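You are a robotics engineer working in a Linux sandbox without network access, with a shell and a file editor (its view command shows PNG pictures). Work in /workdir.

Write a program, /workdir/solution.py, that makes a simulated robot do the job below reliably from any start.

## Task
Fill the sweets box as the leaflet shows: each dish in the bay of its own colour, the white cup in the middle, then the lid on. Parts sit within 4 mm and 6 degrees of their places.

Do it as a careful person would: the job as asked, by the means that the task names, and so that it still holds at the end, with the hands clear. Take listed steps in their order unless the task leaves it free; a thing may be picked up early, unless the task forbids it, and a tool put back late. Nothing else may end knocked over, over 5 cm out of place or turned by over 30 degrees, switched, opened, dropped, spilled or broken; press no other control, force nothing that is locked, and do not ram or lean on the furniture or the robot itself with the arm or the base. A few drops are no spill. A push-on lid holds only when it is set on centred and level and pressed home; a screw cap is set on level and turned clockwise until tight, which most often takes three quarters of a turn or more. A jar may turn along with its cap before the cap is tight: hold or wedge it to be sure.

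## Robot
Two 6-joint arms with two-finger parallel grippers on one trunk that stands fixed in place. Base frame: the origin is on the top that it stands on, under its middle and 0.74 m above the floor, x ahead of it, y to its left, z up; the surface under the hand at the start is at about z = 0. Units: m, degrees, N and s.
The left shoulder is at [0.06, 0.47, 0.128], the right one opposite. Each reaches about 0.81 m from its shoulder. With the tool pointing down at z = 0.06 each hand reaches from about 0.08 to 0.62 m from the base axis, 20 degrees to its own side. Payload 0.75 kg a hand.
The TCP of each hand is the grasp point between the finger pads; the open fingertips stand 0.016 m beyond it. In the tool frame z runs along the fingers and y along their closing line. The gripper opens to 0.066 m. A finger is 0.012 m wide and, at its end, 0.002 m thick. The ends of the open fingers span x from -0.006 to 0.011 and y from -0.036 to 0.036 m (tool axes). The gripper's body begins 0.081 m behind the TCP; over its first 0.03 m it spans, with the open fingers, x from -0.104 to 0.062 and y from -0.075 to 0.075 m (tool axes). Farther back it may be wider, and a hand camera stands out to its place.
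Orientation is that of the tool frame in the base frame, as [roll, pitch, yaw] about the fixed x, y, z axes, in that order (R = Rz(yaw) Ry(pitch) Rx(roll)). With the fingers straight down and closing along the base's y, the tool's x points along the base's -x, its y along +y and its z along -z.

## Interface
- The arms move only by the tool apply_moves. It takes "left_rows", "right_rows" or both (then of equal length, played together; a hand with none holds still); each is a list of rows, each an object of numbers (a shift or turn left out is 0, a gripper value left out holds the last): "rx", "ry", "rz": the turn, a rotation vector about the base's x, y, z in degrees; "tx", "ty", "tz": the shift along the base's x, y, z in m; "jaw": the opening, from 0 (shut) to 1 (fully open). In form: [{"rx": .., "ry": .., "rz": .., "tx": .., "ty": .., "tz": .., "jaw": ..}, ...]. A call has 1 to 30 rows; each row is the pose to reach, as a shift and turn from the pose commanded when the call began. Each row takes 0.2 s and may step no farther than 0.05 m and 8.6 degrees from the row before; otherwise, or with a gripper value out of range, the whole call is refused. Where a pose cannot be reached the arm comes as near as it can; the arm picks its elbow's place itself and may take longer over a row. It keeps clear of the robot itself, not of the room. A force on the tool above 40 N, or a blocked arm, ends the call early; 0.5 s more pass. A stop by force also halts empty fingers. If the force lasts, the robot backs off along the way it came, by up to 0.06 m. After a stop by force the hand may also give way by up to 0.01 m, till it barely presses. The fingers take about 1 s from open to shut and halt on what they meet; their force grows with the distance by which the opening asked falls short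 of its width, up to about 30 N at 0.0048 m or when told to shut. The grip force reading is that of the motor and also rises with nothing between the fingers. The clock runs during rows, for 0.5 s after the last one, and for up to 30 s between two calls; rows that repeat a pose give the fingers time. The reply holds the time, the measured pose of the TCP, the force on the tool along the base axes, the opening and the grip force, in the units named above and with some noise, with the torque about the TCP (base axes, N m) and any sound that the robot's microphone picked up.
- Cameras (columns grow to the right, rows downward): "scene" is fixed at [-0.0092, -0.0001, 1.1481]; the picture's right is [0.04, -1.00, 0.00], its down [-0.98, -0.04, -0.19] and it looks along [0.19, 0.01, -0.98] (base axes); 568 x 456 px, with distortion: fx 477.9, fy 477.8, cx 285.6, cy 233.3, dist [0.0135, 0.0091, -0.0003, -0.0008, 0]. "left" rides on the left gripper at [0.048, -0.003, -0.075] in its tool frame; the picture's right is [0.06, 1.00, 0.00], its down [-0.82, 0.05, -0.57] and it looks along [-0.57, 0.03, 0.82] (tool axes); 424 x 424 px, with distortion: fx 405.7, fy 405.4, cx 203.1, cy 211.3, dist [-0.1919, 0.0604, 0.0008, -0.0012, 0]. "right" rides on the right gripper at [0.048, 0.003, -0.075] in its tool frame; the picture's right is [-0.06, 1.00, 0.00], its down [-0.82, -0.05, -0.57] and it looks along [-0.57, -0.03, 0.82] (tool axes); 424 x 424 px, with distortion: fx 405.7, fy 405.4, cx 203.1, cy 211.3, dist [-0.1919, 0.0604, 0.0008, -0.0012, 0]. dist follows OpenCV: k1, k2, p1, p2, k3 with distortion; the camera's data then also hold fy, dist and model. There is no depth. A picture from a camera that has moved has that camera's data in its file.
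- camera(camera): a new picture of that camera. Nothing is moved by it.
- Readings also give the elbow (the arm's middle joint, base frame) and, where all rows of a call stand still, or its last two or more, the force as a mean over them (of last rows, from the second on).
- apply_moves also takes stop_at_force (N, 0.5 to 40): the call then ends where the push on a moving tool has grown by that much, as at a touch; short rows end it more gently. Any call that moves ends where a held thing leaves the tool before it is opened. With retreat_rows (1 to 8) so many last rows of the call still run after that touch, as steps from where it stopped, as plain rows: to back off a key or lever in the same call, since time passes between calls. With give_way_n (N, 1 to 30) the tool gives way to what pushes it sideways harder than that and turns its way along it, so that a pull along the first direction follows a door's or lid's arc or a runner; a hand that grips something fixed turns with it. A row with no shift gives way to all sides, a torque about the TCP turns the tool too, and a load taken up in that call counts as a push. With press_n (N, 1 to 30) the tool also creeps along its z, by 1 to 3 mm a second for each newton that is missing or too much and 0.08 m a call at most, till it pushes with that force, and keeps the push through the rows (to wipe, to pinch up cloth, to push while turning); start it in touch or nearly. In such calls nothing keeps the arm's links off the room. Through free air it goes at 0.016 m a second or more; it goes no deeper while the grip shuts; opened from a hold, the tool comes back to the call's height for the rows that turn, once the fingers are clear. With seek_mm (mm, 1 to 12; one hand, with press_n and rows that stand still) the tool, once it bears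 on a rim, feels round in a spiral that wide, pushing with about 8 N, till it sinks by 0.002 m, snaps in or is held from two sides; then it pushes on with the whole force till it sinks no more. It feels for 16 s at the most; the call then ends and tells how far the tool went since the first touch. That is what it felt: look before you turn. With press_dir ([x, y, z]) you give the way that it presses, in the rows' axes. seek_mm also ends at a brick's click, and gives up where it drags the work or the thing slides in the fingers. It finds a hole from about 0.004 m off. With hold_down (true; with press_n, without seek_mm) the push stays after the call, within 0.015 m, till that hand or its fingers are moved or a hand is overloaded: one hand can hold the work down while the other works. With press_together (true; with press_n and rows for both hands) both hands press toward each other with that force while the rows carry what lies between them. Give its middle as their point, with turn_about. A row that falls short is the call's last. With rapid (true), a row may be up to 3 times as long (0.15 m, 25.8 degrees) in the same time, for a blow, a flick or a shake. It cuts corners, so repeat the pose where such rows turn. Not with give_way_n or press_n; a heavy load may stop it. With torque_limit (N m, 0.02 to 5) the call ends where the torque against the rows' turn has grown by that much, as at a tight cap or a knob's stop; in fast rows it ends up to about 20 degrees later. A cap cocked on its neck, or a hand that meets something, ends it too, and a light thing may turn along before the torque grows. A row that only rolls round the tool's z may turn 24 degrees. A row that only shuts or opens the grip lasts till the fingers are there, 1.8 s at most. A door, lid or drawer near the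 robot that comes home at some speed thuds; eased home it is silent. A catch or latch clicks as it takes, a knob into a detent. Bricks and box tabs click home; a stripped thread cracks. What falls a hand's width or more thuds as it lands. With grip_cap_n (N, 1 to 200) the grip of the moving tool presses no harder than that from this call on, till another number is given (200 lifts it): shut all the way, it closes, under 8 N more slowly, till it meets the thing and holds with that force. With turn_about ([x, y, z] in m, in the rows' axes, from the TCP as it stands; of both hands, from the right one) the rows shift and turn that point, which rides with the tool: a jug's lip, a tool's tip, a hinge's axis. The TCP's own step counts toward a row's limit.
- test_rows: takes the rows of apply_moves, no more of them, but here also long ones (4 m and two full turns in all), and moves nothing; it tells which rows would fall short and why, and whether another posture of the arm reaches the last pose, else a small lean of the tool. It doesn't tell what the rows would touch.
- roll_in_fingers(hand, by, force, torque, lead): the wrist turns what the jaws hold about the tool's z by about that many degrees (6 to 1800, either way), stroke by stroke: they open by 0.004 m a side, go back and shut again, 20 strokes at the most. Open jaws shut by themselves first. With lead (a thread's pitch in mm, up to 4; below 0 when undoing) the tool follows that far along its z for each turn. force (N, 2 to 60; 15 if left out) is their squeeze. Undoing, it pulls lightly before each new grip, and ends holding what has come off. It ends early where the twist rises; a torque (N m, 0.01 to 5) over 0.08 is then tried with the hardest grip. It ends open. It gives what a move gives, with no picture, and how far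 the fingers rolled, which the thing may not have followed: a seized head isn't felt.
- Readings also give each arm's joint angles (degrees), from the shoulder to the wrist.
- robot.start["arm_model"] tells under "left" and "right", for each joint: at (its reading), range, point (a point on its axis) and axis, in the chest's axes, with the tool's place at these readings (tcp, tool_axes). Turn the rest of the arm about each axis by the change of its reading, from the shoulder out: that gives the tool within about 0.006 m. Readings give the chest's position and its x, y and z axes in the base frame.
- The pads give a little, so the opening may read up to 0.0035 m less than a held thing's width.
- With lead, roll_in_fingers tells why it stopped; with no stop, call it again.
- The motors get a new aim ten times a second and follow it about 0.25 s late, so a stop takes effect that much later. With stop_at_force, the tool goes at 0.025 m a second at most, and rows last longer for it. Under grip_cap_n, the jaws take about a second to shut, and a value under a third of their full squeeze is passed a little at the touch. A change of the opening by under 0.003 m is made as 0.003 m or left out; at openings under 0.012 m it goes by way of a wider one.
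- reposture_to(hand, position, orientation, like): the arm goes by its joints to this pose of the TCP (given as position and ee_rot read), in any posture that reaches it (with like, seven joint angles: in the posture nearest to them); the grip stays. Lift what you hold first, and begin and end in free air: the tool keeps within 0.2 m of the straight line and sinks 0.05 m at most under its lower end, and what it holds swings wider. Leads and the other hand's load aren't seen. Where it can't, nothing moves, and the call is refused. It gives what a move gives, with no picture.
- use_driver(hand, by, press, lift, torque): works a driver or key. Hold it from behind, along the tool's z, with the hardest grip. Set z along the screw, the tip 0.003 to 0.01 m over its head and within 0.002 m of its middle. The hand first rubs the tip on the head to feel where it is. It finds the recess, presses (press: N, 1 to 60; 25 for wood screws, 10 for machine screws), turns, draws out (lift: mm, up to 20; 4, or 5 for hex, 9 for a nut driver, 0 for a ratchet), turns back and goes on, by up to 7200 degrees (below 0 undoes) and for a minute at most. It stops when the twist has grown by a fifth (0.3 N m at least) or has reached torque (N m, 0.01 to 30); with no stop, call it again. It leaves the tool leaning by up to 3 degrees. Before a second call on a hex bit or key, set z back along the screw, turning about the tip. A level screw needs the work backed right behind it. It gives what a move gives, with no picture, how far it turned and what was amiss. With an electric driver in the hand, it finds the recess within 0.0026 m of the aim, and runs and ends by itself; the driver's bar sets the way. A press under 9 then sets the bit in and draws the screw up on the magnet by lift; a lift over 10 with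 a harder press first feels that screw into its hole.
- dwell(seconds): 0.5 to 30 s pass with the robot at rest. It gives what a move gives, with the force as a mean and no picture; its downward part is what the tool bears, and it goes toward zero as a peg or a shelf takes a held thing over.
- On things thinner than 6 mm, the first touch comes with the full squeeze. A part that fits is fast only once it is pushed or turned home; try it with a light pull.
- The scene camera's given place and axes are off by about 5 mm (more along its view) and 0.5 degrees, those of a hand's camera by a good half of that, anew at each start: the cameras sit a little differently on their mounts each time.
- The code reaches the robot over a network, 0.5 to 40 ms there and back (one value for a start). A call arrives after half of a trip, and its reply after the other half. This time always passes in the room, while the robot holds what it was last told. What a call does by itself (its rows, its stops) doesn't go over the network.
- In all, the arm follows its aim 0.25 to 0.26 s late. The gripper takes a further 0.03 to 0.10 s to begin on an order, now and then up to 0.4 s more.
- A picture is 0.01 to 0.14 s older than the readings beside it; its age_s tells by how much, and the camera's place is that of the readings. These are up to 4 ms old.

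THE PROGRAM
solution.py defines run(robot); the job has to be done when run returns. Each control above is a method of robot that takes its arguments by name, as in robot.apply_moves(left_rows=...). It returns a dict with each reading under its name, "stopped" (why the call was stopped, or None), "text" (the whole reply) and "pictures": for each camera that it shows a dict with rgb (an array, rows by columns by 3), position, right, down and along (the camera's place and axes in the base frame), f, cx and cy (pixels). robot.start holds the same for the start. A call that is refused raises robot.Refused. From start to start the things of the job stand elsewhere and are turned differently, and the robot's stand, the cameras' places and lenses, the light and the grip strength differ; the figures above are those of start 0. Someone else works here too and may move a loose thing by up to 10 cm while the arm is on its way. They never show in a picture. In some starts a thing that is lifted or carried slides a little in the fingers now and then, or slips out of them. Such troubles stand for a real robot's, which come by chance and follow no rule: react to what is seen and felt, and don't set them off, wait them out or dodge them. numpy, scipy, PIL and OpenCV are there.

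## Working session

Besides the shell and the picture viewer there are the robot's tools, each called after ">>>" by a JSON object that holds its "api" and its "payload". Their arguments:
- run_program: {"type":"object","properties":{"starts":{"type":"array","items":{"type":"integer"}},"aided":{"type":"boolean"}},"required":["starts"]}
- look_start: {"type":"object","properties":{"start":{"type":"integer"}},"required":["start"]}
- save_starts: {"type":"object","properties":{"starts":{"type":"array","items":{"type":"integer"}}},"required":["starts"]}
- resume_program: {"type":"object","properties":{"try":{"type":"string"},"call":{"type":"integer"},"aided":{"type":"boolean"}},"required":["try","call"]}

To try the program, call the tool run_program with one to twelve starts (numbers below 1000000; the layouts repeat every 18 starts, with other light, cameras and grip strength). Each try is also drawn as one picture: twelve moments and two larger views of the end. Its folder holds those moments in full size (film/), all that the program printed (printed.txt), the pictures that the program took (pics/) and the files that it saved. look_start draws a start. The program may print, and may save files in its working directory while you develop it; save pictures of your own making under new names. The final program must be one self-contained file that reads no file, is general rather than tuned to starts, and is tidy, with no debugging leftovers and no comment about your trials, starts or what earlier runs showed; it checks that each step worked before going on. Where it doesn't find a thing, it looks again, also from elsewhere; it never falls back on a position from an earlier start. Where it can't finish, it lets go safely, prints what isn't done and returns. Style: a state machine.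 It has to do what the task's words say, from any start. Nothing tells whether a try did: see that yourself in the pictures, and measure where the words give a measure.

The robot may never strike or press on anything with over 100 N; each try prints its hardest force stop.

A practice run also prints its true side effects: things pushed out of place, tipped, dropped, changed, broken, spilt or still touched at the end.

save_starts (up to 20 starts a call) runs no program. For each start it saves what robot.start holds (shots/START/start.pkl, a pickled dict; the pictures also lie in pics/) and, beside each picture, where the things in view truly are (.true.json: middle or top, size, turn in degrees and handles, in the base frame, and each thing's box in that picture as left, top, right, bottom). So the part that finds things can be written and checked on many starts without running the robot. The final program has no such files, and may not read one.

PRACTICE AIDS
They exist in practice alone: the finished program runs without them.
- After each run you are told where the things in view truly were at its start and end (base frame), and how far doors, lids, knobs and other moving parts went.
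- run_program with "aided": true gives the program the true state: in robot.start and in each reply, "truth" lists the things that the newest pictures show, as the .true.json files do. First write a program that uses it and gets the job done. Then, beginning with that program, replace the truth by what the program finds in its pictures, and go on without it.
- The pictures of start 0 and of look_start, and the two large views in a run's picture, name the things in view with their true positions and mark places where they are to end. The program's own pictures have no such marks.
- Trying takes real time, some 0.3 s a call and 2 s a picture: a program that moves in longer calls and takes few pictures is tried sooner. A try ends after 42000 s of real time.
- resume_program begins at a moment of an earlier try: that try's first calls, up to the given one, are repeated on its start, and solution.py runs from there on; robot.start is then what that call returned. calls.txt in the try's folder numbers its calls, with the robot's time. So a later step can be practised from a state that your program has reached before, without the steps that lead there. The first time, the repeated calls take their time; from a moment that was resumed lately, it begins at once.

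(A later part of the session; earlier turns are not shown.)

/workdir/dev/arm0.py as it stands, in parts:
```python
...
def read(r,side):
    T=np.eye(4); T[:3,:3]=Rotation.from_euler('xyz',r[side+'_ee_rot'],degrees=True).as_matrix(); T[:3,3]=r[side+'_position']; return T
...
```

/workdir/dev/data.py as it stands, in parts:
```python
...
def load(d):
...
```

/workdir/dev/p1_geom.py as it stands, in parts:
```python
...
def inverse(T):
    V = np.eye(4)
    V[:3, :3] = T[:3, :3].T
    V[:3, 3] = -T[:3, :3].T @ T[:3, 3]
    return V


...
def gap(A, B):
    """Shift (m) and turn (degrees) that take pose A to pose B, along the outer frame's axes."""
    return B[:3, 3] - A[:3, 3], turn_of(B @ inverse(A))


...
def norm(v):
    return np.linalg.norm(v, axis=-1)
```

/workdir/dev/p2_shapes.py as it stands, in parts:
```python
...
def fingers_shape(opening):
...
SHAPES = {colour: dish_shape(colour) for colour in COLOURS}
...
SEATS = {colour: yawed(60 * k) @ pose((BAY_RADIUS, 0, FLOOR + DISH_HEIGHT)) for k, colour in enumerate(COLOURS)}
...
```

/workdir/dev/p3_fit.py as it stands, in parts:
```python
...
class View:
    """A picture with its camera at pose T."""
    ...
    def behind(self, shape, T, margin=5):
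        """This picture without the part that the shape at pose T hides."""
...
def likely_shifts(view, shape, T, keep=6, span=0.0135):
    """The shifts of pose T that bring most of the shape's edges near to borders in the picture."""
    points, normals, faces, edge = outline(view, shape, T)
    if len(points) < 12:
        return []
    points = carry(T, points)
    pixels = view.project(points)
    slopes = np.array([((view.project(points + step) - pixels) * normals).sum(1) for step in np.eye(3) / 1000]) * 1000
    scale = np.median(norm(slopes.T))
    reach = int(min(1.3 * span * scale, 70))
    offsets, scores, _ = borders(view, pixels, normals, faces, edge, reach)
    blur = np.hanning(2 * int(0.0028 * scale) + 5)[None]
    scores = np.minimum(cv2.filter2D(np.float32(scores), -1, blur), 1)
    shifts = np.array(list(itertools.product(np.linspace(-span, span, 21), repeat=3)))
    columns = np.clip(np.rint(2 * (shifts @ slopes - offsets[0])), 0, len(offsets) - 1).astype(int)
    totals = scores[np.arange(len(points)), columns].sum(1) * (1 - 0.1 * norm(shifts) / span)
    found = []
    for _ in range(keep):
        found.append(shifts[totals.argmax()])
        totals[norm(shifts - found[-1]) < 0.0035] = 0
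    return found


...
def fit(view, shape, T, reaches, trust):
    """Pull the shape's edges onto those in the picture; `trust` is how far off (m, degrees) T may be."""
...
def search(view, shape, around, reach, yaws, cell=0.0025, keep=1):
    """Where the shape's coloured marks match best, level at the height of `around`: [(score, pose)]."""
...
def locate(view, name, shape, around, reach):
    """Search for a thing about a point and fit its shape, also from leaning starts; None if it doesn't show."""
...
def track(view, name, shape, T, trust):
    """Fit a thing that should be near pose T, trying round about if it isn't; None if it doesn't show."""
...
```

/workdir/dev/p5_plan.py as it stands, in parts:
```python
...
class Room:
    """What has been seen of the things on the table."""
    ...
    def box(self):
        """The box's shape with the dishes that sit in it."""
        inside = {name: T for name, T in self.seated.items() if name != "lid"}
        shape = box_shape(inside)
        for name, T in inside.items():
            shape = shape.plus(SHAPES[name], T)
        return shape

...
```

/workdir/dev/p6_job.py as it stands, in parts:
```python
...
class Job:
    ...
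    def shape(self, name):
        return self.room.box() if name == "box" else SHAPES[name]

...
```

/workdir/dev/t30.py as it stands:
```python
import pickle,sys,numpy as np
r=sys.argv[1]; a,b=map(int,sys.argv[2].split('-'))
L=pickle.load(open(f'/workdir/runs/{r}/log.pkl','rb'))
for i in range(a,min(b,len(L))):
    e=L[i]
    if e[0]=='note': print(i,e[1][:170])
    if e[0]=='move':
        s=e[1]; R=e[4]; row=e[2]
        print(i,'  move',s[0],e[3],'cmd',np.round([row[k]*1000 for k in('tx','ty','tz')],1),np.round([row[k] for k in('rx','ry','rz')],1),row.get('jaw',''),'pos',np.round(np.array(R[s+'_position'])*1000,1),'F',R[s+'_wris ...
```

>>> {"api": "run_program", "payload": {"starts": [18,19,20,21,22,23,24,25,26,27,28,29]}}

```text
start 18: the program ran to its end; ended at 540 s after 401 calls; force stops 0; side effects: none; picture: runs/016_start18/film.png
truly, at the start (base frame, m): lacquer sweets box middle [0.323, -0.035, 0.01], turned -88.0 degrees; candied coconut dish middle [0.125, 0.288, 0.015], turned -54.0 degrees; candied ginger dish middle [0.121, 0.142, 0.015], turned -93.0 degrees; candied kumquat dish middle [0.405, 0.188, 0.025], turned 90.0 degrees; candied lotus seed dish middle [0.284, 0.409, 0.02], turned -20.0 degrees; candied tamarind dish middle [0.427, 0.322, 0.025], turned 68.0 degrees; candied winter melon dish middle [0.266, 0.219, 0.025], turned -158.0 degrees; melon seed cup middle [0.408, -0.207, 0.032], turned 98.0 degrees; sweets box lid middle [0.31, -0.415, 0.05], turned -176.0 degrees; sweets lid board middle [0.302, -0.325, 0.005], turned -82.0 degrees; sweet dish board middle [0.325, 0.25, 0.005], turned -90.0 degrees; sweets box leaflet middle [0.615, 0.011, 0.133], turned -91.0 degrees
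truly, at the end (base frame, m): lacquer sweets box middle [0.324, -0.04, 0.01], turned -88.0 degrees; candied coconut dish middle [0.38, -0.039, 0.021], turned -87.0 degrees; candied ginger dish middle [0.35, 0.009, 0.021], turned -28.0 degrees; candied kumquat dish middle [0.294, 0.007, 0.021], turned 33.0 degrees; candied lotus seed dish middle [0.267, -0.044, 0.021], turned 92.0 degrees; candied tamarind dish middle [0.298, -0.089, 0.021], turned 152.0 degrees; candied winter melon dish middle [0.354, -0.087, 0.021], turned -148.0 degrees; melon seed cup middle [0.324, -0.04, 0.028], turned 93.0 degrees; sweets box lid middle [0.325, -0.039, 0.046], turned -148.0 degrees; sweets lid board middle [0.302, -0.325, 0.005], turned -82.0 degrees; sweet dish board middle [0.325, 0.25, 0.005], turned -90.0 degrees
The box is filled and its lid is on.
tries [1, 1, 1, 2, 1, 2, 1, 1] t 540.0

start 19: the program ran to its end; ended at 675 s after 458 calls; force stops 0; side effects: none; picture: runs/016_start19/film.png
truly, at the start (base frame, m): lacquer sweets box middle [0.308, -0.067, 0.01], turned -89.0 degrees; candied coconut dish middle [0.275, 0.104, 0.025], turned 18.0 degrees; candied ginger dish middle [0.209, 0.286, 0.021], turned -50.0 degrees; candied kumquat dish middle [0.499, 0.204, 0.025], turned -9.0 degrees; candied lotus seed dish middle [0.359, 0.364, 0.019], turned -158.0 degrees; candied tamarind dish middle [0.35, 0.24, 0.025], turned -40.0 degrees; candied winter melon dish middle [0.174, 0.13, 0.015], turned 75.0 degrees; melon seed cup middle [0.5, -0.083, 0.022], turned 179.0 degrees; sweets box lid middle [0.418, -0.434, 0.049], turned -176.0 degrees; sweet dish board middle [0.375, 0.2, 0.005], turned -90.0 degrees; sweets box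 leaflet middle [0.645, -0.096, 0.133], turned -91.0 degrees; sweets lid board middle [0.337, -0.338, 0.005], turned -87.0 degrees
truly, at the end (base frame, m): lacquer sweets box middle [0.308, -0.068, 0.01], turned -89.0 degrees; candied coconut dish middle [0.365, -0.069, 0.021], turned -89.0 degrees; candied kumquat dish middle [0.278, -0.02, 0.021], turned 31.0 degrees; candied lotus seed dish middle [0.252, -0.069, 0.021], turned 91.0 degrees; candied tamarind dish middle [0.28, -0.118, 0.021], turned 151.0 degrees; candied winter melon dish middle [0.336, -0.118, 0.021], turned -149.0 degrees; melon seed cup middle [0.309, -0.068, 0.028], turned 151.0 degrees; sweets box lid middle [0.309, -0.067, 0.046], turned -149.0 degrees; sweets lid board middle [0.337, -0.338, 0.005], turned -87.0 degrees; sweet dish board middle [0.375, 0.2, 0.005], turned -90.0 degrees
Interrupted in step 'grip': stopped in row 6 (left hand): the held thing left the tool; the commanded pose is now the measured one
The box is filled and its lid is on.
tries [2, 1, 1, 1, 1, 3, 1, 1] t 675.4

start 20: the program ran to its end; ended at 475 s after 356 calls; force stops 0; side effects: none; picture: runs/016_start20/film.png
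truly, at the start (base frame, m): lacquer sweets box middle [0.358, -0.061, 0.01], turned -94.0 degrees; candied coconut dish middle [0.257, 0.12, 0.025], turned -80.0 degrees; candied ginger dish middle [0.215, 0.318, 0.023], turned 20.0 degrees; candied kumquat dish middle [0.445, 0.299, 0.025], turned 76.0 degrees; candied lotus seed dish middle [0.36, 0.336, 0.025], turned -94.0 degrees; candied tamarind dish middle [0.546, 0.206, 0.022], turned -178.0 degrees; candied winter melon dish middle [0.169, 0.116, 0.015], turned -85.0 degrees; melon seed cup middle [0.189, -0.36, 0.026], turned -93.0 degrees; sweets box lid middle [0.39, -0.29, 0.05], turned 1.0 degrees; sweet dish board middle [0.376, 0.206, 0.005], turned -90.0 degrees; sweets lid board middle [0.364, -0.336, 0.005], turned -86.0 degrees; sweets box leaflet middle [0.659, -0.084, 0.133], turned -91.0 degrees
truly, at the end (base frame, m): lacquer sweets box middle [0.364, -0.071, 0.01], turned -95.0 degrees; candied coconut dish middle [0.418, -0.076, 0.021], turned -96.0 degrees; candied ginger dish middle [0.396, -0.026, 0.021], turned -34.0 degrees; candied kumquat dish middle [0.34, -0.019, 0.021], turned 25.0 degrees; candied lotus seed dish middle [0.307, -0.067, 0.021], turned 85.0 degrees; candied tamarind dish middle [0.332, -0.118, 0.021], turned 145.0 degrees; candied winter melon dish middle [0.386, -0.123, 0.021], turned -155.0 degrees; melon seed cup middle [0.363, -0.071, 0.028], turned -95.0 degrees; sweets box lid middle [0.365, -0.071, 0.046], turned 25.0 degrees; sweets lid board middle [0.364, -0.336, 0.005], turned -86.0 degrees; sweet dish board middle [0.376, 0.206, 0.005], turned -90.0 degrees
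The box is filled and its lid is on.
tries [1, 1, 1, 1, 1, 1, 1, 1] t 474.7

start 21: the program ran to its end; ended at 478 s after 358 calls; force stops 0; side effects: none; picture: runs/016_start21/film.png
truly, at the start (base frame, m): lacquer sweets box middle [0.353, -0.057, 0.01], turned -92.0 degrees; candied coconut dish middle [0.2, 0.15, 0.02], turned 98.0 degrees; candied ginger dish middle [0.373, 0.256, 0.025], turned 5.0 degrees; candied kumquat dish middle [0.316, 0.141, 0.025], turned -166.0 degrees; candied lotus seed dish middle [0.475, 0.372, 0.022], turned -56.0 degrees; candied tamarind dish middle [0.291, 0.373, 0.02], turned -16.0 degrees; candied winter melon dish middle [0.167, -0.006, 0.015], turned -167.0 degrees; melon seed cup middle [0.201, -0.238, 0.027], turned 152.0 degrees; sweets box lid middle [0.425, -0.34, 0.05], turned -90.0 degrees; sweet dish board middle [0.368, 0.218, 0.005], turned -87.0 degrees; sweets lid board middle [0.375, -0.34, 0.005], turned -90.0 degrees; sweets box leaflet middle [0.65, -0.075, 0.133], turned -92.0 degrees
truly, at the end (base frame, m): lacquer sweets box middle [0.358, -0.061, 0.01], turned -93.0 degrees; candied coconut dish middle [0.415, -0.064, 0.021], turned -93.0 degrees; candied ginger dish middle [0.389, -0.015, 0.021], turned -33.0 degrees; candied kumquat dish middle [0.333, -0.011, 0.021], turned 27.0 degrees; candied lotus seed dish middle [0.302, -0.058, 0.021], turned 86.0 degrees; candied tamarind dish middle [0.328, -0.109, 0.021], turned 147.0 degrees; candied winter melon dish middle [0.383, -0.111, 0.021], turned -153.0 degrees; melon seed cup middle [0.358, -0.06, 0.028], turned 147.0 degrees; sweets box lid middle [0.359, -0.059, 0.046], turned -93.0 degrees; sweets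 lid board middle [0.375, -0.34, 0.005], turned -90.0 degrees; sweet dish board middle [0.368, 0.218, 0.005], turned -87.0 degrees
The box is filled and its lid is on.
tries [1, 1, 1, 1, 1, 1, 1, 1] t 478.2

start 22: the program ran to its end; ended at 670 s after 496 calls; force stops 0; side effects: none; picture: runs/016_start22/film.png
truly, at the start (base frame, m): lacquer sweets box middle [0.327, -0.061, 0.01], turned -87.0 degrees; candied coconut dish middle [0.163, 0.008, 0.015], turned -127.0 degrees; candied ginger dish middle [0.448, 0.266, 0.025], turned 78.0 degrees; candied kumquat dish middle [0.479, 0.078, 0.023], turned 78.0 degrees; candied lotus seed dish middle [0.337, 0.312, 0.025], turned -21.0 degrees; candied tamarind dish middle [0.547, 0.285, 0.02], turned 50.0 degrees; candied winter melon dish middle [0.313, 0.138, 0.025], turned 16.0 degrees; melon seed cup middle [0.249, -0.358, 0.032], turned -118.0 degrees; sweets box lid middle [0.42, -0.331, 0.05], turned -88.0 degrees; sweet dish board middle [0.373, 0.219, 0.005], turned -90.0 degrees; sweets lid board middle [0.37, -0.333, 0.005], turned -88.0 degrees; sweets box leaflet middle [0.65, -0.064, 0.133], turned -92.0 degrees
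truly, at the end (base frame, m): lacquer sweets box middle [0.325, -0.057, 0.01], turned -87.0 degrees; candied coconut dish middle [0.381, -0.055, 0.021], turned -87.0 degrees; candied ginger dish middle [0.351, -0.008, 0.021], turned -27.0 degrees; candied kumquat dish middle [0.295, -0.011, 0.021], turned 33.0 degrees; candied lotus seed dish middle [0.269, -0.06, 0.021], turned 93.0 degrees; candied tamarind dish middle [0.299, -0.108, 0.021], turned 153.0 degrees; candied winter melon dish middle [0.356, -0.104, 0.021], turned -147.0 degrees; melon seed cup middle [0.326, -0.058, 0.028], turned -147.0 degrees; sweets box lid middle [0.326, -0.057, 0.046], turned -88.0 degrees; sweets lid board middle [0.37, -0.333, 0.005], turned -88.0 degrees; sweet dish board middle [0.373, 0.219, 0.005], turned -90.0 degrees
Interrupted in step 'grip': stopped in row 6 (right hand): the held thing left the tool; the commanded pose is now the measured one
Interrupted in step 'grip': stopped in row 6 (right hand): the held thing left the tool; the commanded pose is now the measured one
The box is filled and its lid is on.
tries [1, 1, 1, 2, 2, 4, 1, 1] t 670.2

start 23: the program ran to its end; ended at 589 s after 453 calls; force stops 0; side effects: none; picture: runs/016_start23/film.png
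truly, at the start (base frame, m): lacquer sweets box middle [0.276, -0.051, 0.01], turned -83.0 degrees; candied coconut dish middle [0.496, 0.258, 0.022], turned -17.0 degrees; candied ginger dish middle [0.245, 0.335, 0.025], turned -49.0 degrees; candied kumquat dish middle [0.444, -0.026, 0.015], turned -80.0 degrees; candied lotus seed dish middle [0.368, 0.206, 0.025], turned -6.0 degrees; candied tamarind dish middle [0.217, 0.219, 0.025], turned 15.0 degrees; candied winter melon dish middle [0.422, 0.403, 0.02], turned -173.0 degrees; melon seed cup middle [0.171, -0.348, 0.032], turned 70.0 degrees; sweets box lid middle [0.349, -0.392, 0.05], turned -106.0 degrees; sweet dish board middle [0.325, 0.25, 0.005], turned -90.0 degrees; sweets box leaflet middle [0.596, -0.042, 0.133], turned -88.0 degrees; sweets lid board middle [0.312, -0.321, 0.005], turned -89.0 degrees
truly, at the end (base frame, m): lacquer sweets box middle [0.277, -0.052, 0.01], turned -83.0 degrees; candied coconut dish middle [0.333, -0.045, 0.021], turned -83.0 degrees; candied ginger dish middle [0.299, 0.0, 0.021], turned -23.0 degrees; candied kumquat dish middle [0.244, -0.007, 0.021], turned 37.0 degrees; candied lotus seed dish middle [0.221, -0.059, 0.021], turned 97.0 degrees; candied tamarind dish middle [0.256, -0.105, 0.021], turned 157.0 degrees; candied winter melon dish middle [0.311, -0.097, 0.021], turned -142.0 degrees; melon seed cup middle [0.277, -0.052, 0.028], turned 37.0 degrees; sweets box lid middle [0.278, -0.052, 0.046], turned -83.0 degrees; sweets lid board middle [0.312, -0.321, 0.005], turned -89.0 degrees; sweet dish board middle [0.325, 0.25, 0.005], turned -90.0 degrees
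Interrupted in step 'deliver': stopped in row 3 (right hand): the held thing left the tool; the commanded pose is now the measured one
The box is filled and its lid is on.
tries [2, 1, 2, 1, 1, 2, 2, 1] t 589.0

start 24: the program ran to its end; ended at 561 s after 437 calls; force stops 0; side effects: none; picture: runs/016_start24/film.png
truly, at the start (base frame, m): lacquer sweets box middle [0.316, -0.073, 0.01], turned -89.0 degrees; candied coconut dish middle [0.238, 0.098, 0.025], turned 167.0 degrees; candied ginger dish middle [0.223, 0.356, 0.02], turned 164.0 degrees; candied kumquat dish middle [0.416, 0.201, 0.025], turned -76.0 degrees; candied lotus seed dish middle [0.349, 0.337, 0.024], turned 108.0 degrees; candied tamarind dish middle [0.453, 0.345, 0.023], turned -34.0 degrees; candied winter melon dish middle [0.135, 0.075, 0.015], turned 104.0 degrees; melon seed cup middle [0.225, -0.274, 0.032], turned -20.0 degrees; sweets box lid middle [0.367, -0.353, 0.05], turned -88.0 degrees; sweet dish board middle [0.325, 0.2, 0.005], turned -90.0 degrees; sweets box leaflet middle [0.601, -0.043, 0.133], turned -90.0 degrees; sweets lid board middle [0.317, -0.354, 0.005], turned -88.0 degrees
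truly, at the end (base frame, m): lacquer sweets box middle [0.317, -0.073, 0.01], turned -89.0 degrees; candied coconut dish middle [0.374, -0.072, 0.021], turned -89.0 degrees; candied ginger dish middle [0.345, -0.024, 0.021], turned -29.0 degrees; candied kumquat dish middle [0.289, -0.026, 0.021], turned 31.0 degrees; candied lotus seed dish middle [0.26, -0.074, 0.021], turned 90.0 degrees; candied tamarind dish middle [0.29, -0.123, 0.021], turned 151.0 degrees; candied winter melon dish middle [0.345, -0.121, 0.021], turned -149.0 degrees; melon seed cup middle [0.317, -0.072, 0.028], turned -30.0 degrees; sweets box lid middle [0.317, -0.072, 0.046], turned -89.0 degrees; sweets lid board middle [0.317, -0.354, 0.005], turned -88.0 degrees; sweet dish board middle [0.325, 0.2, 0.005], turned -90.0 degrees
The box is filled and its lid is on.
tries [1, 1, 1, 1, 1, 2, 1, 1] t 560.9

start 25: the program ran to its end; ended at 579 s after 411 calls; force stops 0; side effects: none; picture: runs/016_start25/film.png
truly, at the start (base frame, m): lacquer sweets box middle [0.329, -0.06, 0.01], turned -95.0 degrees; candied coconut dish middle [0.472, 0.134, 0.025], turned -106.0 degrees; candied ginger dish middle [0.368, 0.122, 0.025], turned 61.0 degrees; candied kumquat dish middle [0.479, -0.05, 0.015], turned -82.0 degrees; candied lotus seed dish middle [0.181, 0.237, 0.019], turned -49.0 degrees; candied tamarind dish middle [0.457, 0.306, 0.025], turned 156.0 degrees; candied winter melon dish middle [0.231, 0.36, 0.021], turned 1.0 degrees; melon seed cup middle [0.162, -0.284, 0.022], turned -54.0 degrees; sweets box lid middle [0.393, -0.402, 0.05], turned 91.0 degrees; sweet dish board middle [0.368, 0.213, 0.005], turned -91.0 degrees; sweets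 lid board middle [0.36, -0.362, 0.005], turned -83.0 degrees; sweets box leaflet middle [0.664, -0.051, 0.133], turned -90.0 degrees
truly, at the end (base frame, m): lacquer sweets box middle [0.331, -0.062, 0.01], turned -94.0 degrees; candied coconut dish middle [0.388, -0.067, 0.021], turned -94.0 degrees; candied ginger dish middle [0.363, -0.016, 0.021], turned -33.0 degrees; candied kumquat dish middle [0.307, -0.011, 0.021], turned 26.0 degrees; candied lotus seed dish middle [0.276, -0.058, 0.021], turned 86.0 degrees; candied tamarind dish middle [0.3, -0.109, 0.021], turned 146.0 degrees; candied winter melon dish middle [0.355, -0.111, 0.021], turned -154.0 degrees; melon seed cup middle [0.332, -0.061, 0.028], turned -34.0 degrees; sweets box lid middle [0.332, -0.061, 0.046], turned 86.0 degrees; sweets lid board middle [0.36, -0.362, 0.005], turned -83.0 degrees; sweet dish board middle [0.368, 0.213, 0.005], turned -91.0 degrees
The box is filled and its lid is on.
tries [1, 1, 1, 1, 1, 2, 1, 1] t 578.7

start 26: the program ran to its end; ended at 511 s after 377 calls; force stops 0; side effects: none; picture: runs/016_start26/film.png
truly, at the start (base frame, m): lacquer sweets box middle [0.335, -0.07, 0.01], turned -90.0 degrees; candied coconut dish middle [0.23, 0.261, 0.025], turned 163.0 degrees; candied ginger dish middle [0.193, 0.072, 0.015], turned 84.0 degrees; candied kumquat dish middle [0.261, 0.166, 0.025], turned -174.0 degrees; candied lotus seed dish middle [0.357, 0.258, 0.025], turned 92.0 degrees; candied tamarind dish middle [0.484, 0.273, 0.025], turned 148.0 degrees; candied winter melon dish middle [0.187, -0.141, 0.015], turned 69.0 degrees; melon seed cup middle [0.196, -0.295, 0.027], turned -39.0 degrees; sweets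 box lid middle [0.415, -0.34, 0.05], turned -90.0 degrees; sweet dish board middle [0.37, 0.196, 0.005], turned -88.0 degrees; sweets lid board middle [0.365, -0.339, 0.005], turned -90.0 degrees; sweets box leaflet middle [0.653, -0.095, 0.133], turned -91.0 degrees
truly, at the end (base frame, m): lacquer sweets box middle [0.338, -0.071, 0.01], turned -91.0 degrees; candied coconut dish middle [0.393, -0.073, 0.021], turned -91.0 degrees; candied ginger dish middle [0.367, -0.024, 0.021], turned -31.0 degrees; candied kumquat dish middle [0.311, -0.023, 0.021], turned 29.0 degrees; candied lotus seed dish middle [0.282, -0.071, 0.021], turned 90.0 degrees; candied tamarind dish middle [0.308, -0.119, 0.021], turned 149.0 degrees; candied winter melon dish middle [0.365, -0.119, 0.021], turned -151.0 degrees; melon seed cup middle [0.338, -0.072, 0.028], turned -91.0 degrees; sweets box lid middle [0.338, -0.07, 0.046], turned -91.0 degrees; sweets lid board middle [0.365, -0.339, 0.005], turned -90.0 degrees; sweet dish board middle [0.37, 0.196, 0.005], turned -88.0 degrees
The box is filled and its lid is on.
tries [1, 1, 1, 1, 1, 1, 1, 1] t 510.7

start 27: the program ran to its end; ended at 610 s after 498 calls; force stops 0; side effects: none; picture: runs/016_start27/film.png
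truly, at the start (base frame, m): lacquer sweets box middle [0.274, -0.036, 0.01], turned -87.0 degrees; candied coconut dish middle [0.272, 0.152, 0.025], turned -28.0 degrees; candied ginger dish middle [0.48, 0.352, 0.024], turned -139.0 degrees; candied kumquat dish middle [0.434, -0.013, 0.015], turned 75.0 degrees; candied lotus seed dish middle [0.35, 0.408, 0.015], turned 57.0 degrees; candied tamarind dish middle [0.121, 0.208, 0.015], turned 109.0 degrees; candied winter melon dish middle [0.185, 0.365, 0.025], turned -136.0 degrees; melon seed cup middle [0.181, -0.304, 0.032], turned -78.0 degrees; sweets box lid middle [0.37, -0.422, 0.05], turned 163.0 degrees; sweet dish board middle [0.325, 0.25, 0.005], turned -90.0 degrees; sweets box leaflet middle [0.6, -0.012, 0.133], turned -87.0 degrees; sweets lid board middle [0.315, -0.323, 0.005], turned -89.0 degrees
truly, at the end (base frame, m): lacquer sweets box middle [0.275, -0.038, 0.01], turned -87.0 degrees; candied coconut dish middle [0.332, -0.036, 0.021], turned -87.0 degrees; candied ginger dish middle [0.301, 0.012, 0.021], turned -27.0 degrees; candied kumquat dish middle [0.244, 0.01, 0.021], turned 33.0 degrees; candied lotus seed dish middle [0.22, -0.041, 0.021], turned 93.0 degrees; candied tamarind dish middle [0.251, -0.087, 0.021], turned 153.0 degrees; candied winter melon dish middle [0.306, -0.084, 0.021], turned -147.0 degrees; melon seed cup middle [0.276, -0.037, 0.028], turned -87.0 degrees; sweets box lid middle [0.277, -0.038, 0.046], turned -147.0 degrees; sweets lid board middle [0.315, -0.323, 0.005], turned -89.0 degrees; sweet dish board middle [0.325, 0.25, 0.005], turned -90.0 degrees
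The box is filled and its lid is on.
tries [1, 1, 1, 1, 1, 2, 1, 1] t 609.8

start 28: the program ran to its end; ended at 520 s after 411 calls; force stops 0; side effects: none; picture: runs/016_start28/film.png
truly, at the start (base frame, m): lacquer sweets box middle [0.362, -0.06, 0.01], turned -90.0 degrees; candied coconut dish middle [0.369, 0.113, 0.025], turned 151.0 degrees; candied ginger dish middle [0.233, 0.36, 0.021], turned -98.0 degrees; candied kumquat dish middle [0.202, 0.237, 0.025], turned -57.0 degrees; candied lotus seed dish middle [0.328, 0.274, 0.025], turned 94.0 degrees; candied tamarind dish middle [0.447, 0.236, 0.025], turned 137.0 degrees; candied winter melon dish middle [0.178, -0.021, 0.015], turned 113.0 degrees; melon seed cup middle [0.244, -0.397, 0.032], turned 121.0 degrees; sweets box lid middle [0.418, -0.348, 0.05], turned -88.0 degrees; sweet dish board middle [0.342, 0.213, 0.005], turned -86.0 degrees; sweets lid board middle [0.368, -0.35, 0.005], turned -88.0 degrees; sweets box leaflet middle [0.655, -0.04, 0.133], turned -88.0 degrees
truly, at the end (base frame, m): lacquer sweets box middle [0.366, -0.066, 0.01], turned -91.0 degrees; candied coconut dish middle [0.421, -0.067, 0.021], turned -91.0 degrees; candied ginger dish middle [0.395, -0.019, 0.021], turned -31.0 degrees; candied kumquat dish middle [0.338, -0.017, 0.021], turned 28.0 degrees; candied lotus seed dish middle [0.309, -0.065, 0.021], turned 89.0 degrees; candied tamarind dish middle [0.338, -0.113, 0.021], turned 149.0 degrees; candied winter melon dish middle [0.393, -0.115, 0.021], turned -151.0 degrees; melon seed cup middle [0.366, -0.065, 0.028], turned 89.0 degrees; sweets box lid middle [0.366, -0.064, 0.046], turned -91.0 degrees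; sweets lid board middle [0.368, -0.35, 0.005], turned -88.0 degrees; sweet dish board middle [0.342, 0.213, 0.005], turned -86.0 degrees
The box is filled and its lid is on.
tries [1, 2, 1, 1, 1, 1, 1, 2] t 520.3

start 29: the program did not end by itself; ended at 470 s after 333 calls; force stops 0; side effects: none; picture: runs/016_start29/film.png
truly, at the start (base frame, m): lacquer sweets box middle [0.357, -0.066, 0.01], turned -95.0 degrees; candied coconut dish middle [0.33, 0.166, 0.025], turned -99.0 degrees; candied ginger dish middle [0.214, 0.306, 0.025], turned -122.0 degrees; candied kumquat dish middle [0.436, 0.169, 0.025], turned -148.0 degrees; candied lotus seed dish middle [0.323, 0.358, 0.025], turned -94.0 degrees; candied tamarind dish middle [0.513, 0.271, 0.025], turned 92.0 degrees; candied winter melon dish middle [0.198, -0.01, 0.015], turned 89.0 degrees; melon seed cup middle [0.185, -0.231, 0.022], turned 31.0 degrees; sweets box lid middle [0.423, -0.333, 0.05], turned -91.0 degrees; sweet dish board middle [0.35, 0.225, 0.005], turned -99.0 degrees; sweets lid board middle [0.373, -0.332, 0.005], turned -91.0 degrees; sweets box leaflet middle [0.658, -0.089, 0.133], turned -91.0 degrees
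truly, at the end (base frame, m): lacquer sweets box middle [0.358, -0.064, 0.01], turned -95.0 degrees; candied coconut dish middle [0.415, -0.067, 0.021], turned -95.0 degrees; candied ginger dish middle [0.391, -0.018, 0.021], turned -35.0 degrees; candied kumquat dish middle [0.335, -0.014, 0.021], turned 25.0 degrees; candied lotus seed dish middle [0.302, -0.058, 0.021], turned 85.0 degrees; candied tamarind dish middle [0.327, -0.109, 0.021], turned 145.0 degrees; candied winter melon dish middle [0.382, -0.114, 0.021], turned -155.0 degrees; melon seed cup middle [0.358, -0.063, 0.028], turned 25.0 degrees; sweets box lid middle [0.423, -0.333, 0.05], turned -91.0 degrees; sweets lid board middle [0.373, -0.332, 0.005], turned -91.0 degrees; sweets box leaflet middle [0.658, -0.089, 0.133], turned -91.0 degrees; sweet dish board middle [0.35, 0.225, 0.005], turned -99.0 degrees
Interrupted in step 'deliver': stopped in row 8 (left hand): the held thing left the tool; the commanded pose is now the measured one
```

```bash
cd /workdir/runs; ls -la --time-style=full-iso 016_start29 016_start28 | head -40; tail -5 016_start29/calls.txt; cat 016_start29/printed.txt; for d in 016_*; do echo $d $(stat -c %y $d/printed.txt); done; free -m; df -h /workdir | tail -1; cd ../dev; python summ.py 016 2>&1 | tail -14
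```

```text
016_start28:
total 72428
drwxr-xr-x  4 agent agent     4096 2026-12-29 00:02:09.265859085 +0000 .
drwxr-xr-x 51 agent agent     4096 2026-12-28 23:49:22.485831059 +0000 ..
-rw-r--r--  1 agent agent     8991 1970-01-01 00:00:00.000000000 +0000 calls.txt
drwxr-xr-x  2 agent agent     4096 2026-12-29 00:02:09.233859083 +0000 film
-rw-r--r--  1 agent agent  1244565 1970-01-01 00:00:00.000000000 +0000 film.png
-rw-r--r--  1 agent agent 72775963 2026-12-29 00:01:50.625858403 +0000 log.pkl
-rw-r--r--  1 agent agent    25219 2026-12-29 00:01:50.627541726 +0000 notes.txt
drwxr-xr-x  2 agent agent    12288 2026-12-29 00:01:42.998225221 +0000 pics
-rw-r--r--  1 agent agent       76 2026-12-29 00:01:50.589858402 +0000 printed.txt
-rw-r--r--  1 agent agent    71289 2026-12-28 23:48:31.865926766 +0000 solution.py

016_start29:
total 1396
drwxr-xr-x  4 agent agent    4096 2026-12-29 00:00:19.973855090 +0000 .
drwxr-xr-x 51 agent agent    4096 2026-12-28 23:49:22.485831059 +0000 ..
-rw-r--r--  1 agent agent    7281 1970-01-01 00:00:00.000000000 +0000 calls.txt
drwxr-xr-x  2 agent agent    4096 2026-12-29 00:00:19.865855086 +0000 film
-rw-r--r--  1 agent agent 1316812 1970-01-01 00:00:00.000000000 +0000 film.png
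drwxr-xr-x  2 agent agent   12288 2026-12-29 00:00:01.635348703 +0000 pics
-rw-r--r--  1 agent agent     134 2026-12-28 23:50:37.257833792 +0000 printed.txt
-rw-r--r--  1 agent agent   71289 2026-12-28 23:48:32.312303820 +0000 solution.py
329 466.2 s apply_moves
330 467.8 s apply_moves
331 468.7 s apply_moves
332 470.0 s apply_moves
333 470.0 s camera
Interrupted in step 'deliver': stopped in row 8 (left hand): the held thing left the tool; the commanded pose is now the measured one
016_start18 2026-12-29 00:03:01.270514906 +0000
016_start19 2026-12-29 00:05:51.921867222 +0000
016_start20 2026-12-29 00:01:44.766843606 +0000
016_start21 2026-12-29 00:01:39.605858001 +0000
016_start22 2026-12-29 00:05:18.161865989 +0000
016_start23 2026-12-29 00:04:21.333863912 +0000
016_start24 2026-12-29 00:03:15.217861495 +0000
016_start25 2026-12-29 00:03:09.734648561 +0000
016_start26 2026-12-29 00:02:01.577858804 +0000
016_start27 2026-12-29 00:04:10.974563971 +0000
016_start28 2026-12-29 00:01:50.589858402 +0000
016_start29 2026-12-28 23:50:37.257833792 +0000
               total        used        free      shared  buff/cache   available
Mem:            3984         359        3156          13         700        3624
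Swap:              0           0           0
/dev/vda        252G  5.7G   76G   7% /
016_start22 tries [1, 1, 1, 2, 2, 4, 1, 1] t 670.2 | seat xy 1.0 z -0.3..2.2 (0.3) tilt 0.8 yaw 0.4 | 478:relay:purple 553:find:purple 675:relay:yellow 758:find:yellow 892:relay:pink 973:find:pink 1046:STOP[stopped in row 6 (right hand): the held thing left the ] 1047:recover:pink 1052:find:pink 1095:STOP[stopped in row 6 (right hand): the held thing left the ] 1096:recover:pink 1101:find:pink
016_start23 tries [2, 1, 2, 1, 1, 2, 2, 1] t 589.0 | seat xy 1.6 z -0.6..1.9 (0.2) tilt 0.9 yaw 0.5 | mount 0.71 395:LOST:green 397:find:green 844:relay:pink 924:find:pink 1209:STOP[stopped in row 3 (right hand): the held thing left the ] 1210:recover:white 1215:find:white
016_start24 tries [1, 1, 1, 1, 1, 2, 1, 1] t 560.9 | seat xy 2.1 z -0.4..1.5 (0.2) tilt 0.8 yaw 0.3 | 209:weak:box:0.77 836:relay:pink 962:find:pink
016_start25 tries [1, 1, 1, 1, 1, 2, 1, 1] t 578.7 | seat xy 1.4 z -0.6..1.5 (0.4) tilt 0.8 yaw 0.9 | 791:relay:pink 866:find:pink
016_start26 tries [1, 1, 1, 1, 1, 1, 1, 1] t 510.7 | seat xy 2.3 z -1.0..1.7 (0.4) tilt 1.9 yaw 0.5 | 
016_start27 tries [1, 1, 1, 1, 1, 2, 1, 1] t 609.8 | seat xy 1.3 z -0.7..1.9 (0.1) tilt 0.6 yaw 0.6 | 794:relay:pink 824:LOST:pink 826:recover:pink 828:put_aside:pink 889:find:pink
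016_start28 tries [1, 2, 1, 1, 1, 1, 1, 2] t 520.3 | seat xy 1.3 z -0.1..1.8 (0.2) tilt 0.5 yaw 0.6 | 261:relay:blue 333:find:blue 1201:LOST:lid 1203:find:lid
Traceback (most recent call last):
  File "/workdir/dev/summ.py", line 4, in <module>
    N=notes(d); out=[]; seats=[]; low=[]
  File "/workdir/dev/summ.py", line 2, in notes
    def notes(d): return [l.split(' ',1) for l in open(d+'/notes.txt').read().split('\n')]
                                                  ~~~~^^^^^^^^^^^^^^^^
FileNotFoundError: [Errno 2] No such file or directory: '/workdir/runs/016_start29/notes.txt'
```

View /workdir/runs/016_start19/film.png

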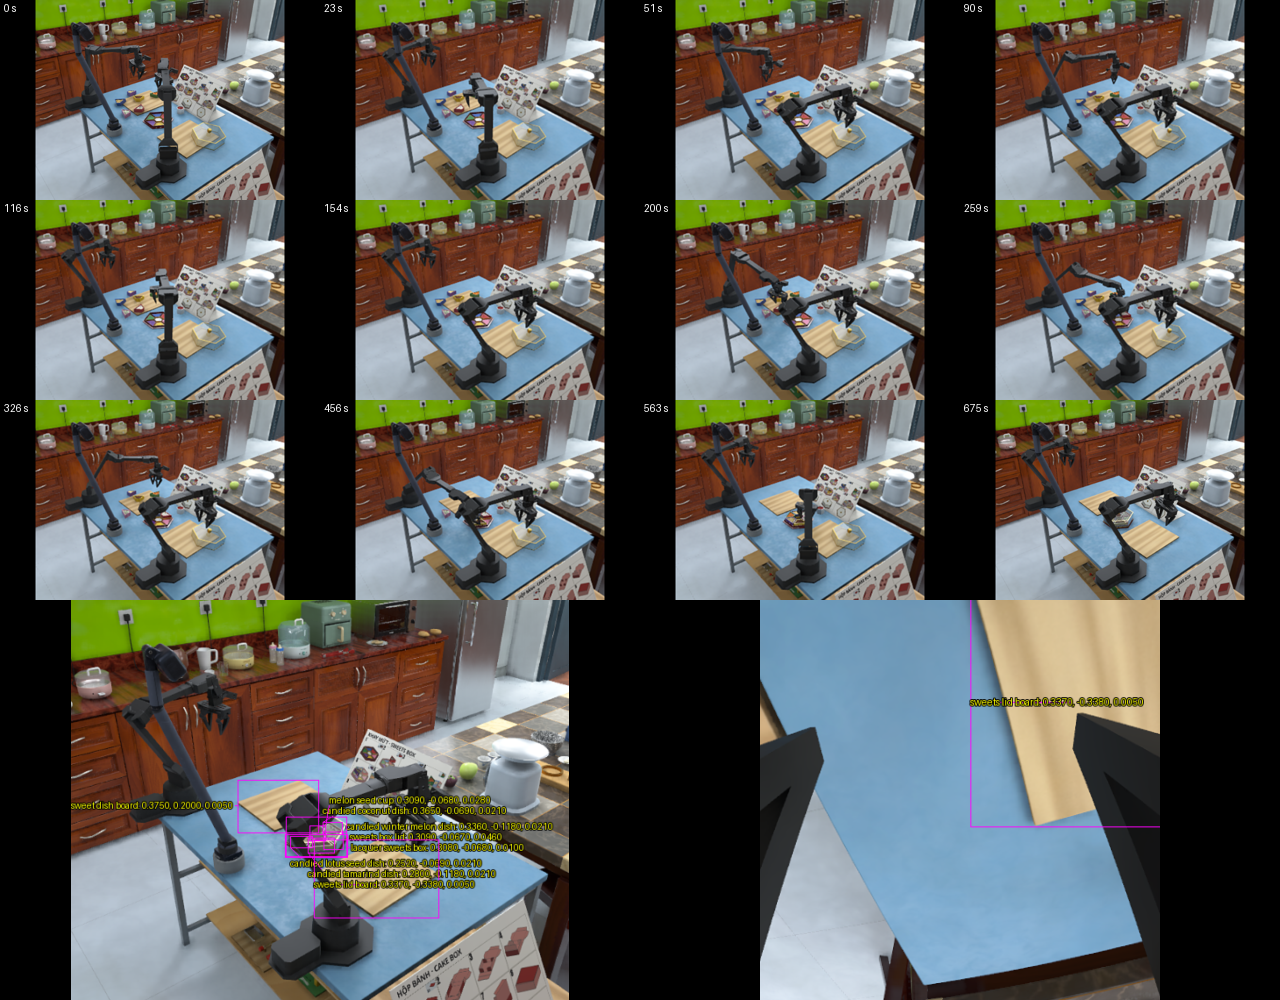

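```bash
cd /workdir/dev; cat > t31.py <<'E'
import pickle,tracemalloc,time,resource
from p6_job import *
print('base rss',resource.getrusage(0).ru_maxrss/1024)
L=pickle.load(open('/workdir/runs/016_start21/log.pkl','rb'))
print('log rss',resource.getrusage(0).ru_maxrss/1024)
def m(label,f):
    tracemalloc.start(); t=time.time(); r=f(); p=tracemalloc.get_traced_memory(); tracemalloc.stop(); print(label,'peak MB %.0f kept %.0f'%(p[1]/1e6,p[0]/1e6),'%.2fs'%(time.time()-t)); return r
fits=[e for e in L if e[0]=='fit']
e=[f for f in fits if f[2]=='box' and len(f[4])>=7][0]
p=L[e[1]]; view=m('view',lambda:View(p[2],p[3],p[4])); view.index=0
room=Room(); room.seated=e[4]; shape=room.box(); print(shape.planes.shape)
m('behind',lambda:view.behind(SHAPES['lid'],e[3]@SEATS['lid']))
m('fit',lambda:fit(view,shape,e[3],(4,3,2),(0.003,1.0)))
m('shifts',lambda:likely_shifts(view,shape,e[3]))
m('locate',lambda:locate(view,'box',shape,e[3][:3,3],0.16))
s=[e for e in L if e[0]=='pic' and e[1]=='scene'][0]; sv=m('scene',lambda:View(s[2],s[3],s[4]))
for n in ('box','lid','red'):
    sh=SHAPES[n]; m('search '+n,lambda:search(sv,sh,(0.33,0,0),(0.3,0.52),np.arange(0,sh.period,4+sh.period/45),0.003,keep=3))
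m('leaflet',lambda:search(sv, SHAPES["leaflet"], (0.52, 0, 0), (0.12, 0.2), range(-9, 10, 3), 0.004))
print('rss',resource.getrusage(0).ru_maxrss/1024)
E
python t31.py
```

```text
base rss 79.6015625
log rss 146.3515625
view peak MB 9 kept 5 0.01s
(63, 8, 4)
behind peak MB 41 kept 1 0.04s
fit peak MB 33 kept 5 0.21s
shifts peak MB 152 kept 0 0.29s
locate peak MB 33 kept 5 0.69s
scene peak MB 12 kept 7 0.01s
search box peak MB 29 kept 7 0.41s
search lid peak MB 23 kept 2 0.09s
search red peak MB 20 kept 1 0.06s
leaflet peak MB 19 kept 2 0.08s
rss 327.18359375
```

```bash
cd /workdir/dev; python - <<'E'
def sub(f,a,b):
    s=open(f).read(); assert s.count(a)==1,(f,a,s.count(a)); open(f,'w').write(s.replace(a,b))
sub('p3_fit.py','''    columns = np.clip(np.rint(2 * (shifts @ slopes - offsets[0])), 0, len(offsets) - 1).astype(int)
    totals = scores[np.arange(len(points)), columns].sum(1) * (1 - 0.1 * norm(shifts) / span)
''','''    totals = sum(score.take(np.rint(2 * (shifts @ slope - offsets[0])).astype(int), mode="clip")
                 for score, slope in zip(scores, slopes.T)) * (1 - 0.1 * norm(shifts) / span)
''')
E
python t31.py | grep -E "shifts|rss"; python t30.py 016_start27 812-835 | cut -c1-200; echo; python t30.py 016_start22 1036-1052| cut -c1-200;  python t30.py 016_start22 1088-1098| cut -c1-200; python show.py 016_start27 812-826 0.8
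```

```text
base rss 79.74609375
log rss 146.49609375
shifts peak MB 28 kept 0 0.13s
rss 212.09765625
812   move l 4 cmd [ -0.5  -0.5 -23. ] [ 0.2 -1.1  0.6]  pos [187.3 361.4  41.2] F [-0.1, -1.3, 5.3] w 0.0659 0.1 
815 track pink 0.90 367 moved [-0.3, 0.1, -0.1] [0.2, -0.4, 0.3]
817 off 0 [-0.8, 0.1, 0.6] [-0.2, -0.7, 0.4]
818 STATE grip pink left 402.20
819   move l 2 cmd [0. 0. 0.] [0. 0. 0.] 0.0 pos [187.2 361.6  40.7] F [5.6, -3.4, 3.1] w 0.056 33.1 
820 grip 56.00 33.10
821   move l 6 cmd [ 1.4 -1.1 40.4] [-0.5 -0.9 -0. ]  pos [185.  363.1  76. ] F [1.8, -0.3, -9.0] w 0.0524 32.4 
824 track pink LOST
826 STATE recover pink left 406.00
827   move l 1 cmd [0. 0. 0.] [0. 0. 0.]  pos [185.2 362.9  76.2] F [1.8, -1.2, -7.7] w 0.0524 32.9 
828 STATE put_aside pink left 407.60
829   move l 3 cmd [ 0.   0.  16.8] [ 0.3  0.2 -0. ]  pos [185.5 362.6  92.1] F [-0.1, 0.1, -8.5] w 0.0524 33.0 
831   move l 21 cmd [  35.6 -213.4    0.4] [-16.8  -0.6 -97.1]  pos [222.8 150.9  93.6] F [-4.6, 9.4, -2.6] w 0.0524 32.6 
833   move l 21 cmd [-125.9 -232.4   -0.6] [ -5.4  11.  -98.5]  pos [ 99.7 -83.3  89.2] F [-3.5, 22.8, -4.0] w 0.0524 32.5 

1036   move r 2 cmd [0.6 4.7 2.9] [ 1.   0.2 -0.5]  pos [ 99.1 -72.7  36.4] F [-0.9, -8.5, -0.4] w 0.066 0.2 
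1039 track pink 0.91 327 moved [-0.1, 0.1, -0.1] [0.0, -0.1, -0.0]
1041 off 0 [-0.5, 1.7, 0.7] [0.5, -0.2, 0.1]
1042 STATE grip pink right 490.70
1043   move r 2 cmd [0. 0. 0.] [0. 0. 0.] 0.0 pos [ 99.6 -71.3  37.1] F [-0.3, -1.3, 0.1] w 0.0502 31.5 
1044 grip 50.20 31.50
1045   move r 6 cmd [ 0.1  2.5 46.2] [ 1.6 -0.1 -0. ]  pos [101.  -69.6  72.7] F [0.9, 0.4, 0.2] w 0.0 23.7 stopped in row 6 (right hand): the held thing left the tool; the commanded pose is now the m
1046 STOP stopped in row 6 (right hand): the held thing left the tool; the commanded pose is now the measured one
1047 STATE recover pink right 494.80
1048   move r 1 cmd [0. 0. 0.] [0. 0. 0.]  pos [100.9 -69.6  72.6] F [0.2, -0.3, 0.8] w 0.0 23.7 
1049   move r 2 cmd [0. 0. 0.] [0. 0. 0.] 1.0 pos [100.1 -69.7  72.6] F [-0.6, 1.5, -0.1] w 0.066 0.0 
1050   move r 7 cmd [ 0.1  1.5 65.2] [ 1.6 -0.1 -0. ]  pos [101.  -69.8 128.9] F [0.5, 0.0, -7.3] w 0.066 0.1 
1088 track pink 0.98 320 moved [-0.5, 0.3, 0.2] [-0.7, -0.4, 0.0]
1090 off 0 [-1.2, -0.1, 0.2] [-0.9, -0.1, 0.1]
1091 STATE grip pink right 517.10
1092   move r 2 cmd [0. 0. 0.] [0. 0. 0.] 0.0 pos [106.5 -62.2  31.1] F [-0.1, -3.1, 4.9] w 0.0502 31.2 
1093 grip 50.20 31.20
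1094   move r 6 cmd [ 0.3  1.9 47.1] [ 1.3 -0.2  0. ]  pos [106.2 -63.8  66.2] F [-0.7, -2.5, -0.4] w 0.0 16.5 stopped in row 6 (right hand): the held thing left the tool; the commanded pose is now th
1095 STOP stopped in row 6 (right hand): the held thing left the tool; the commanded pose is now the measured one
1096 STATE recover pink right 520.90
1097   move r 1 cmd [0. 0. 0.] [0. 0. 0.]  pos [106.3 -63.8  66.2] F [-1.4, -3.0, -0.7] w 0.0 17.3 
```

View /tmp/a.png

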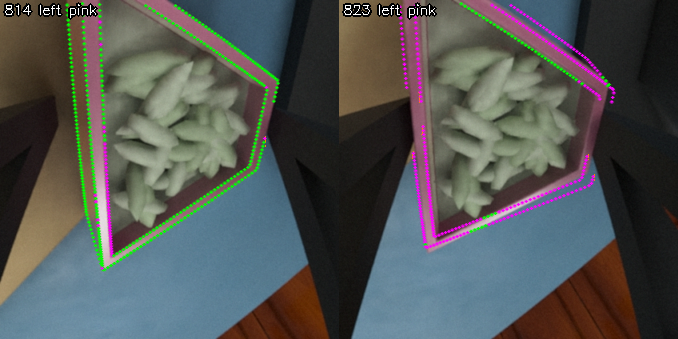

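```bash
cd /workdir/dev; cat > t32.py <<'E'
import pickle
from p6_job import *
L=pickle.load(open('/workdir/runs/016_start27/log.pkl','rb'))
print([e[1] for e in L[790:826] if e[0]=='note' and 'plan' in e[1]])
p0,p1=L[814],L[823]; f0=L[816]; f1=L[825]
view=View(p1[2],p1[3],p1[4]).behind(fingers_shape(p1[6]),p1[5])
exp=f1[3]; uns=p1[5]@inverse(p0[5])@f0[3]
print('gap',gap(exp,uns))
for label,T in (('exp',exp),('unsq',uns)):
  for trust in ((0.002,1.5),(0.004,4.0),(0.006,8.0)):
    r=track(view,'pink',SHAPES['pink'],T,trust)
    print(label,trust,r and (round(r.share,2),r.count,np.round(gap(exp,r.T)[0]*1000,1),np.round(gap(exp,r.T)[1],1)))
E
python t32.py
```

```text
['plan pink left 11.91 [-20.0, 0.0, 0.0] [120.0, 80.0, 30.0]']
gap (array([-0.00342442,  0.00321035,  0.00221963]), array([-13.66003763, -14.59537125,  -0.55556391]))
exp (0.002, 1.5) None
exp (0.004, 4.0) (0.91, 299, array([-1. ,  0.9, -1.6]), array([-5.6, -7. , -0.7]))
exp (0.006, 8.0) (0.93, 307, array([-1. ,  0.9, -1.4]), array([-6.2, -7. , -0.6]))
unsq (0.002, 1.5) (0.95, 313, array([-1. ,  1.1, -1.3]), array([-7.3, -7.3, -0.7]))
unsq (0.004, 4.0) (0.92, 308, array([-1. ,  0.8, -1. ]), array([-7.5, -7.3, -0.6]))
unsq (0.006, 8.0) (0.92, 306, array([-1. ,  0.9, -1.2]), array([-6.9, -7.2, -0.6]))
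```

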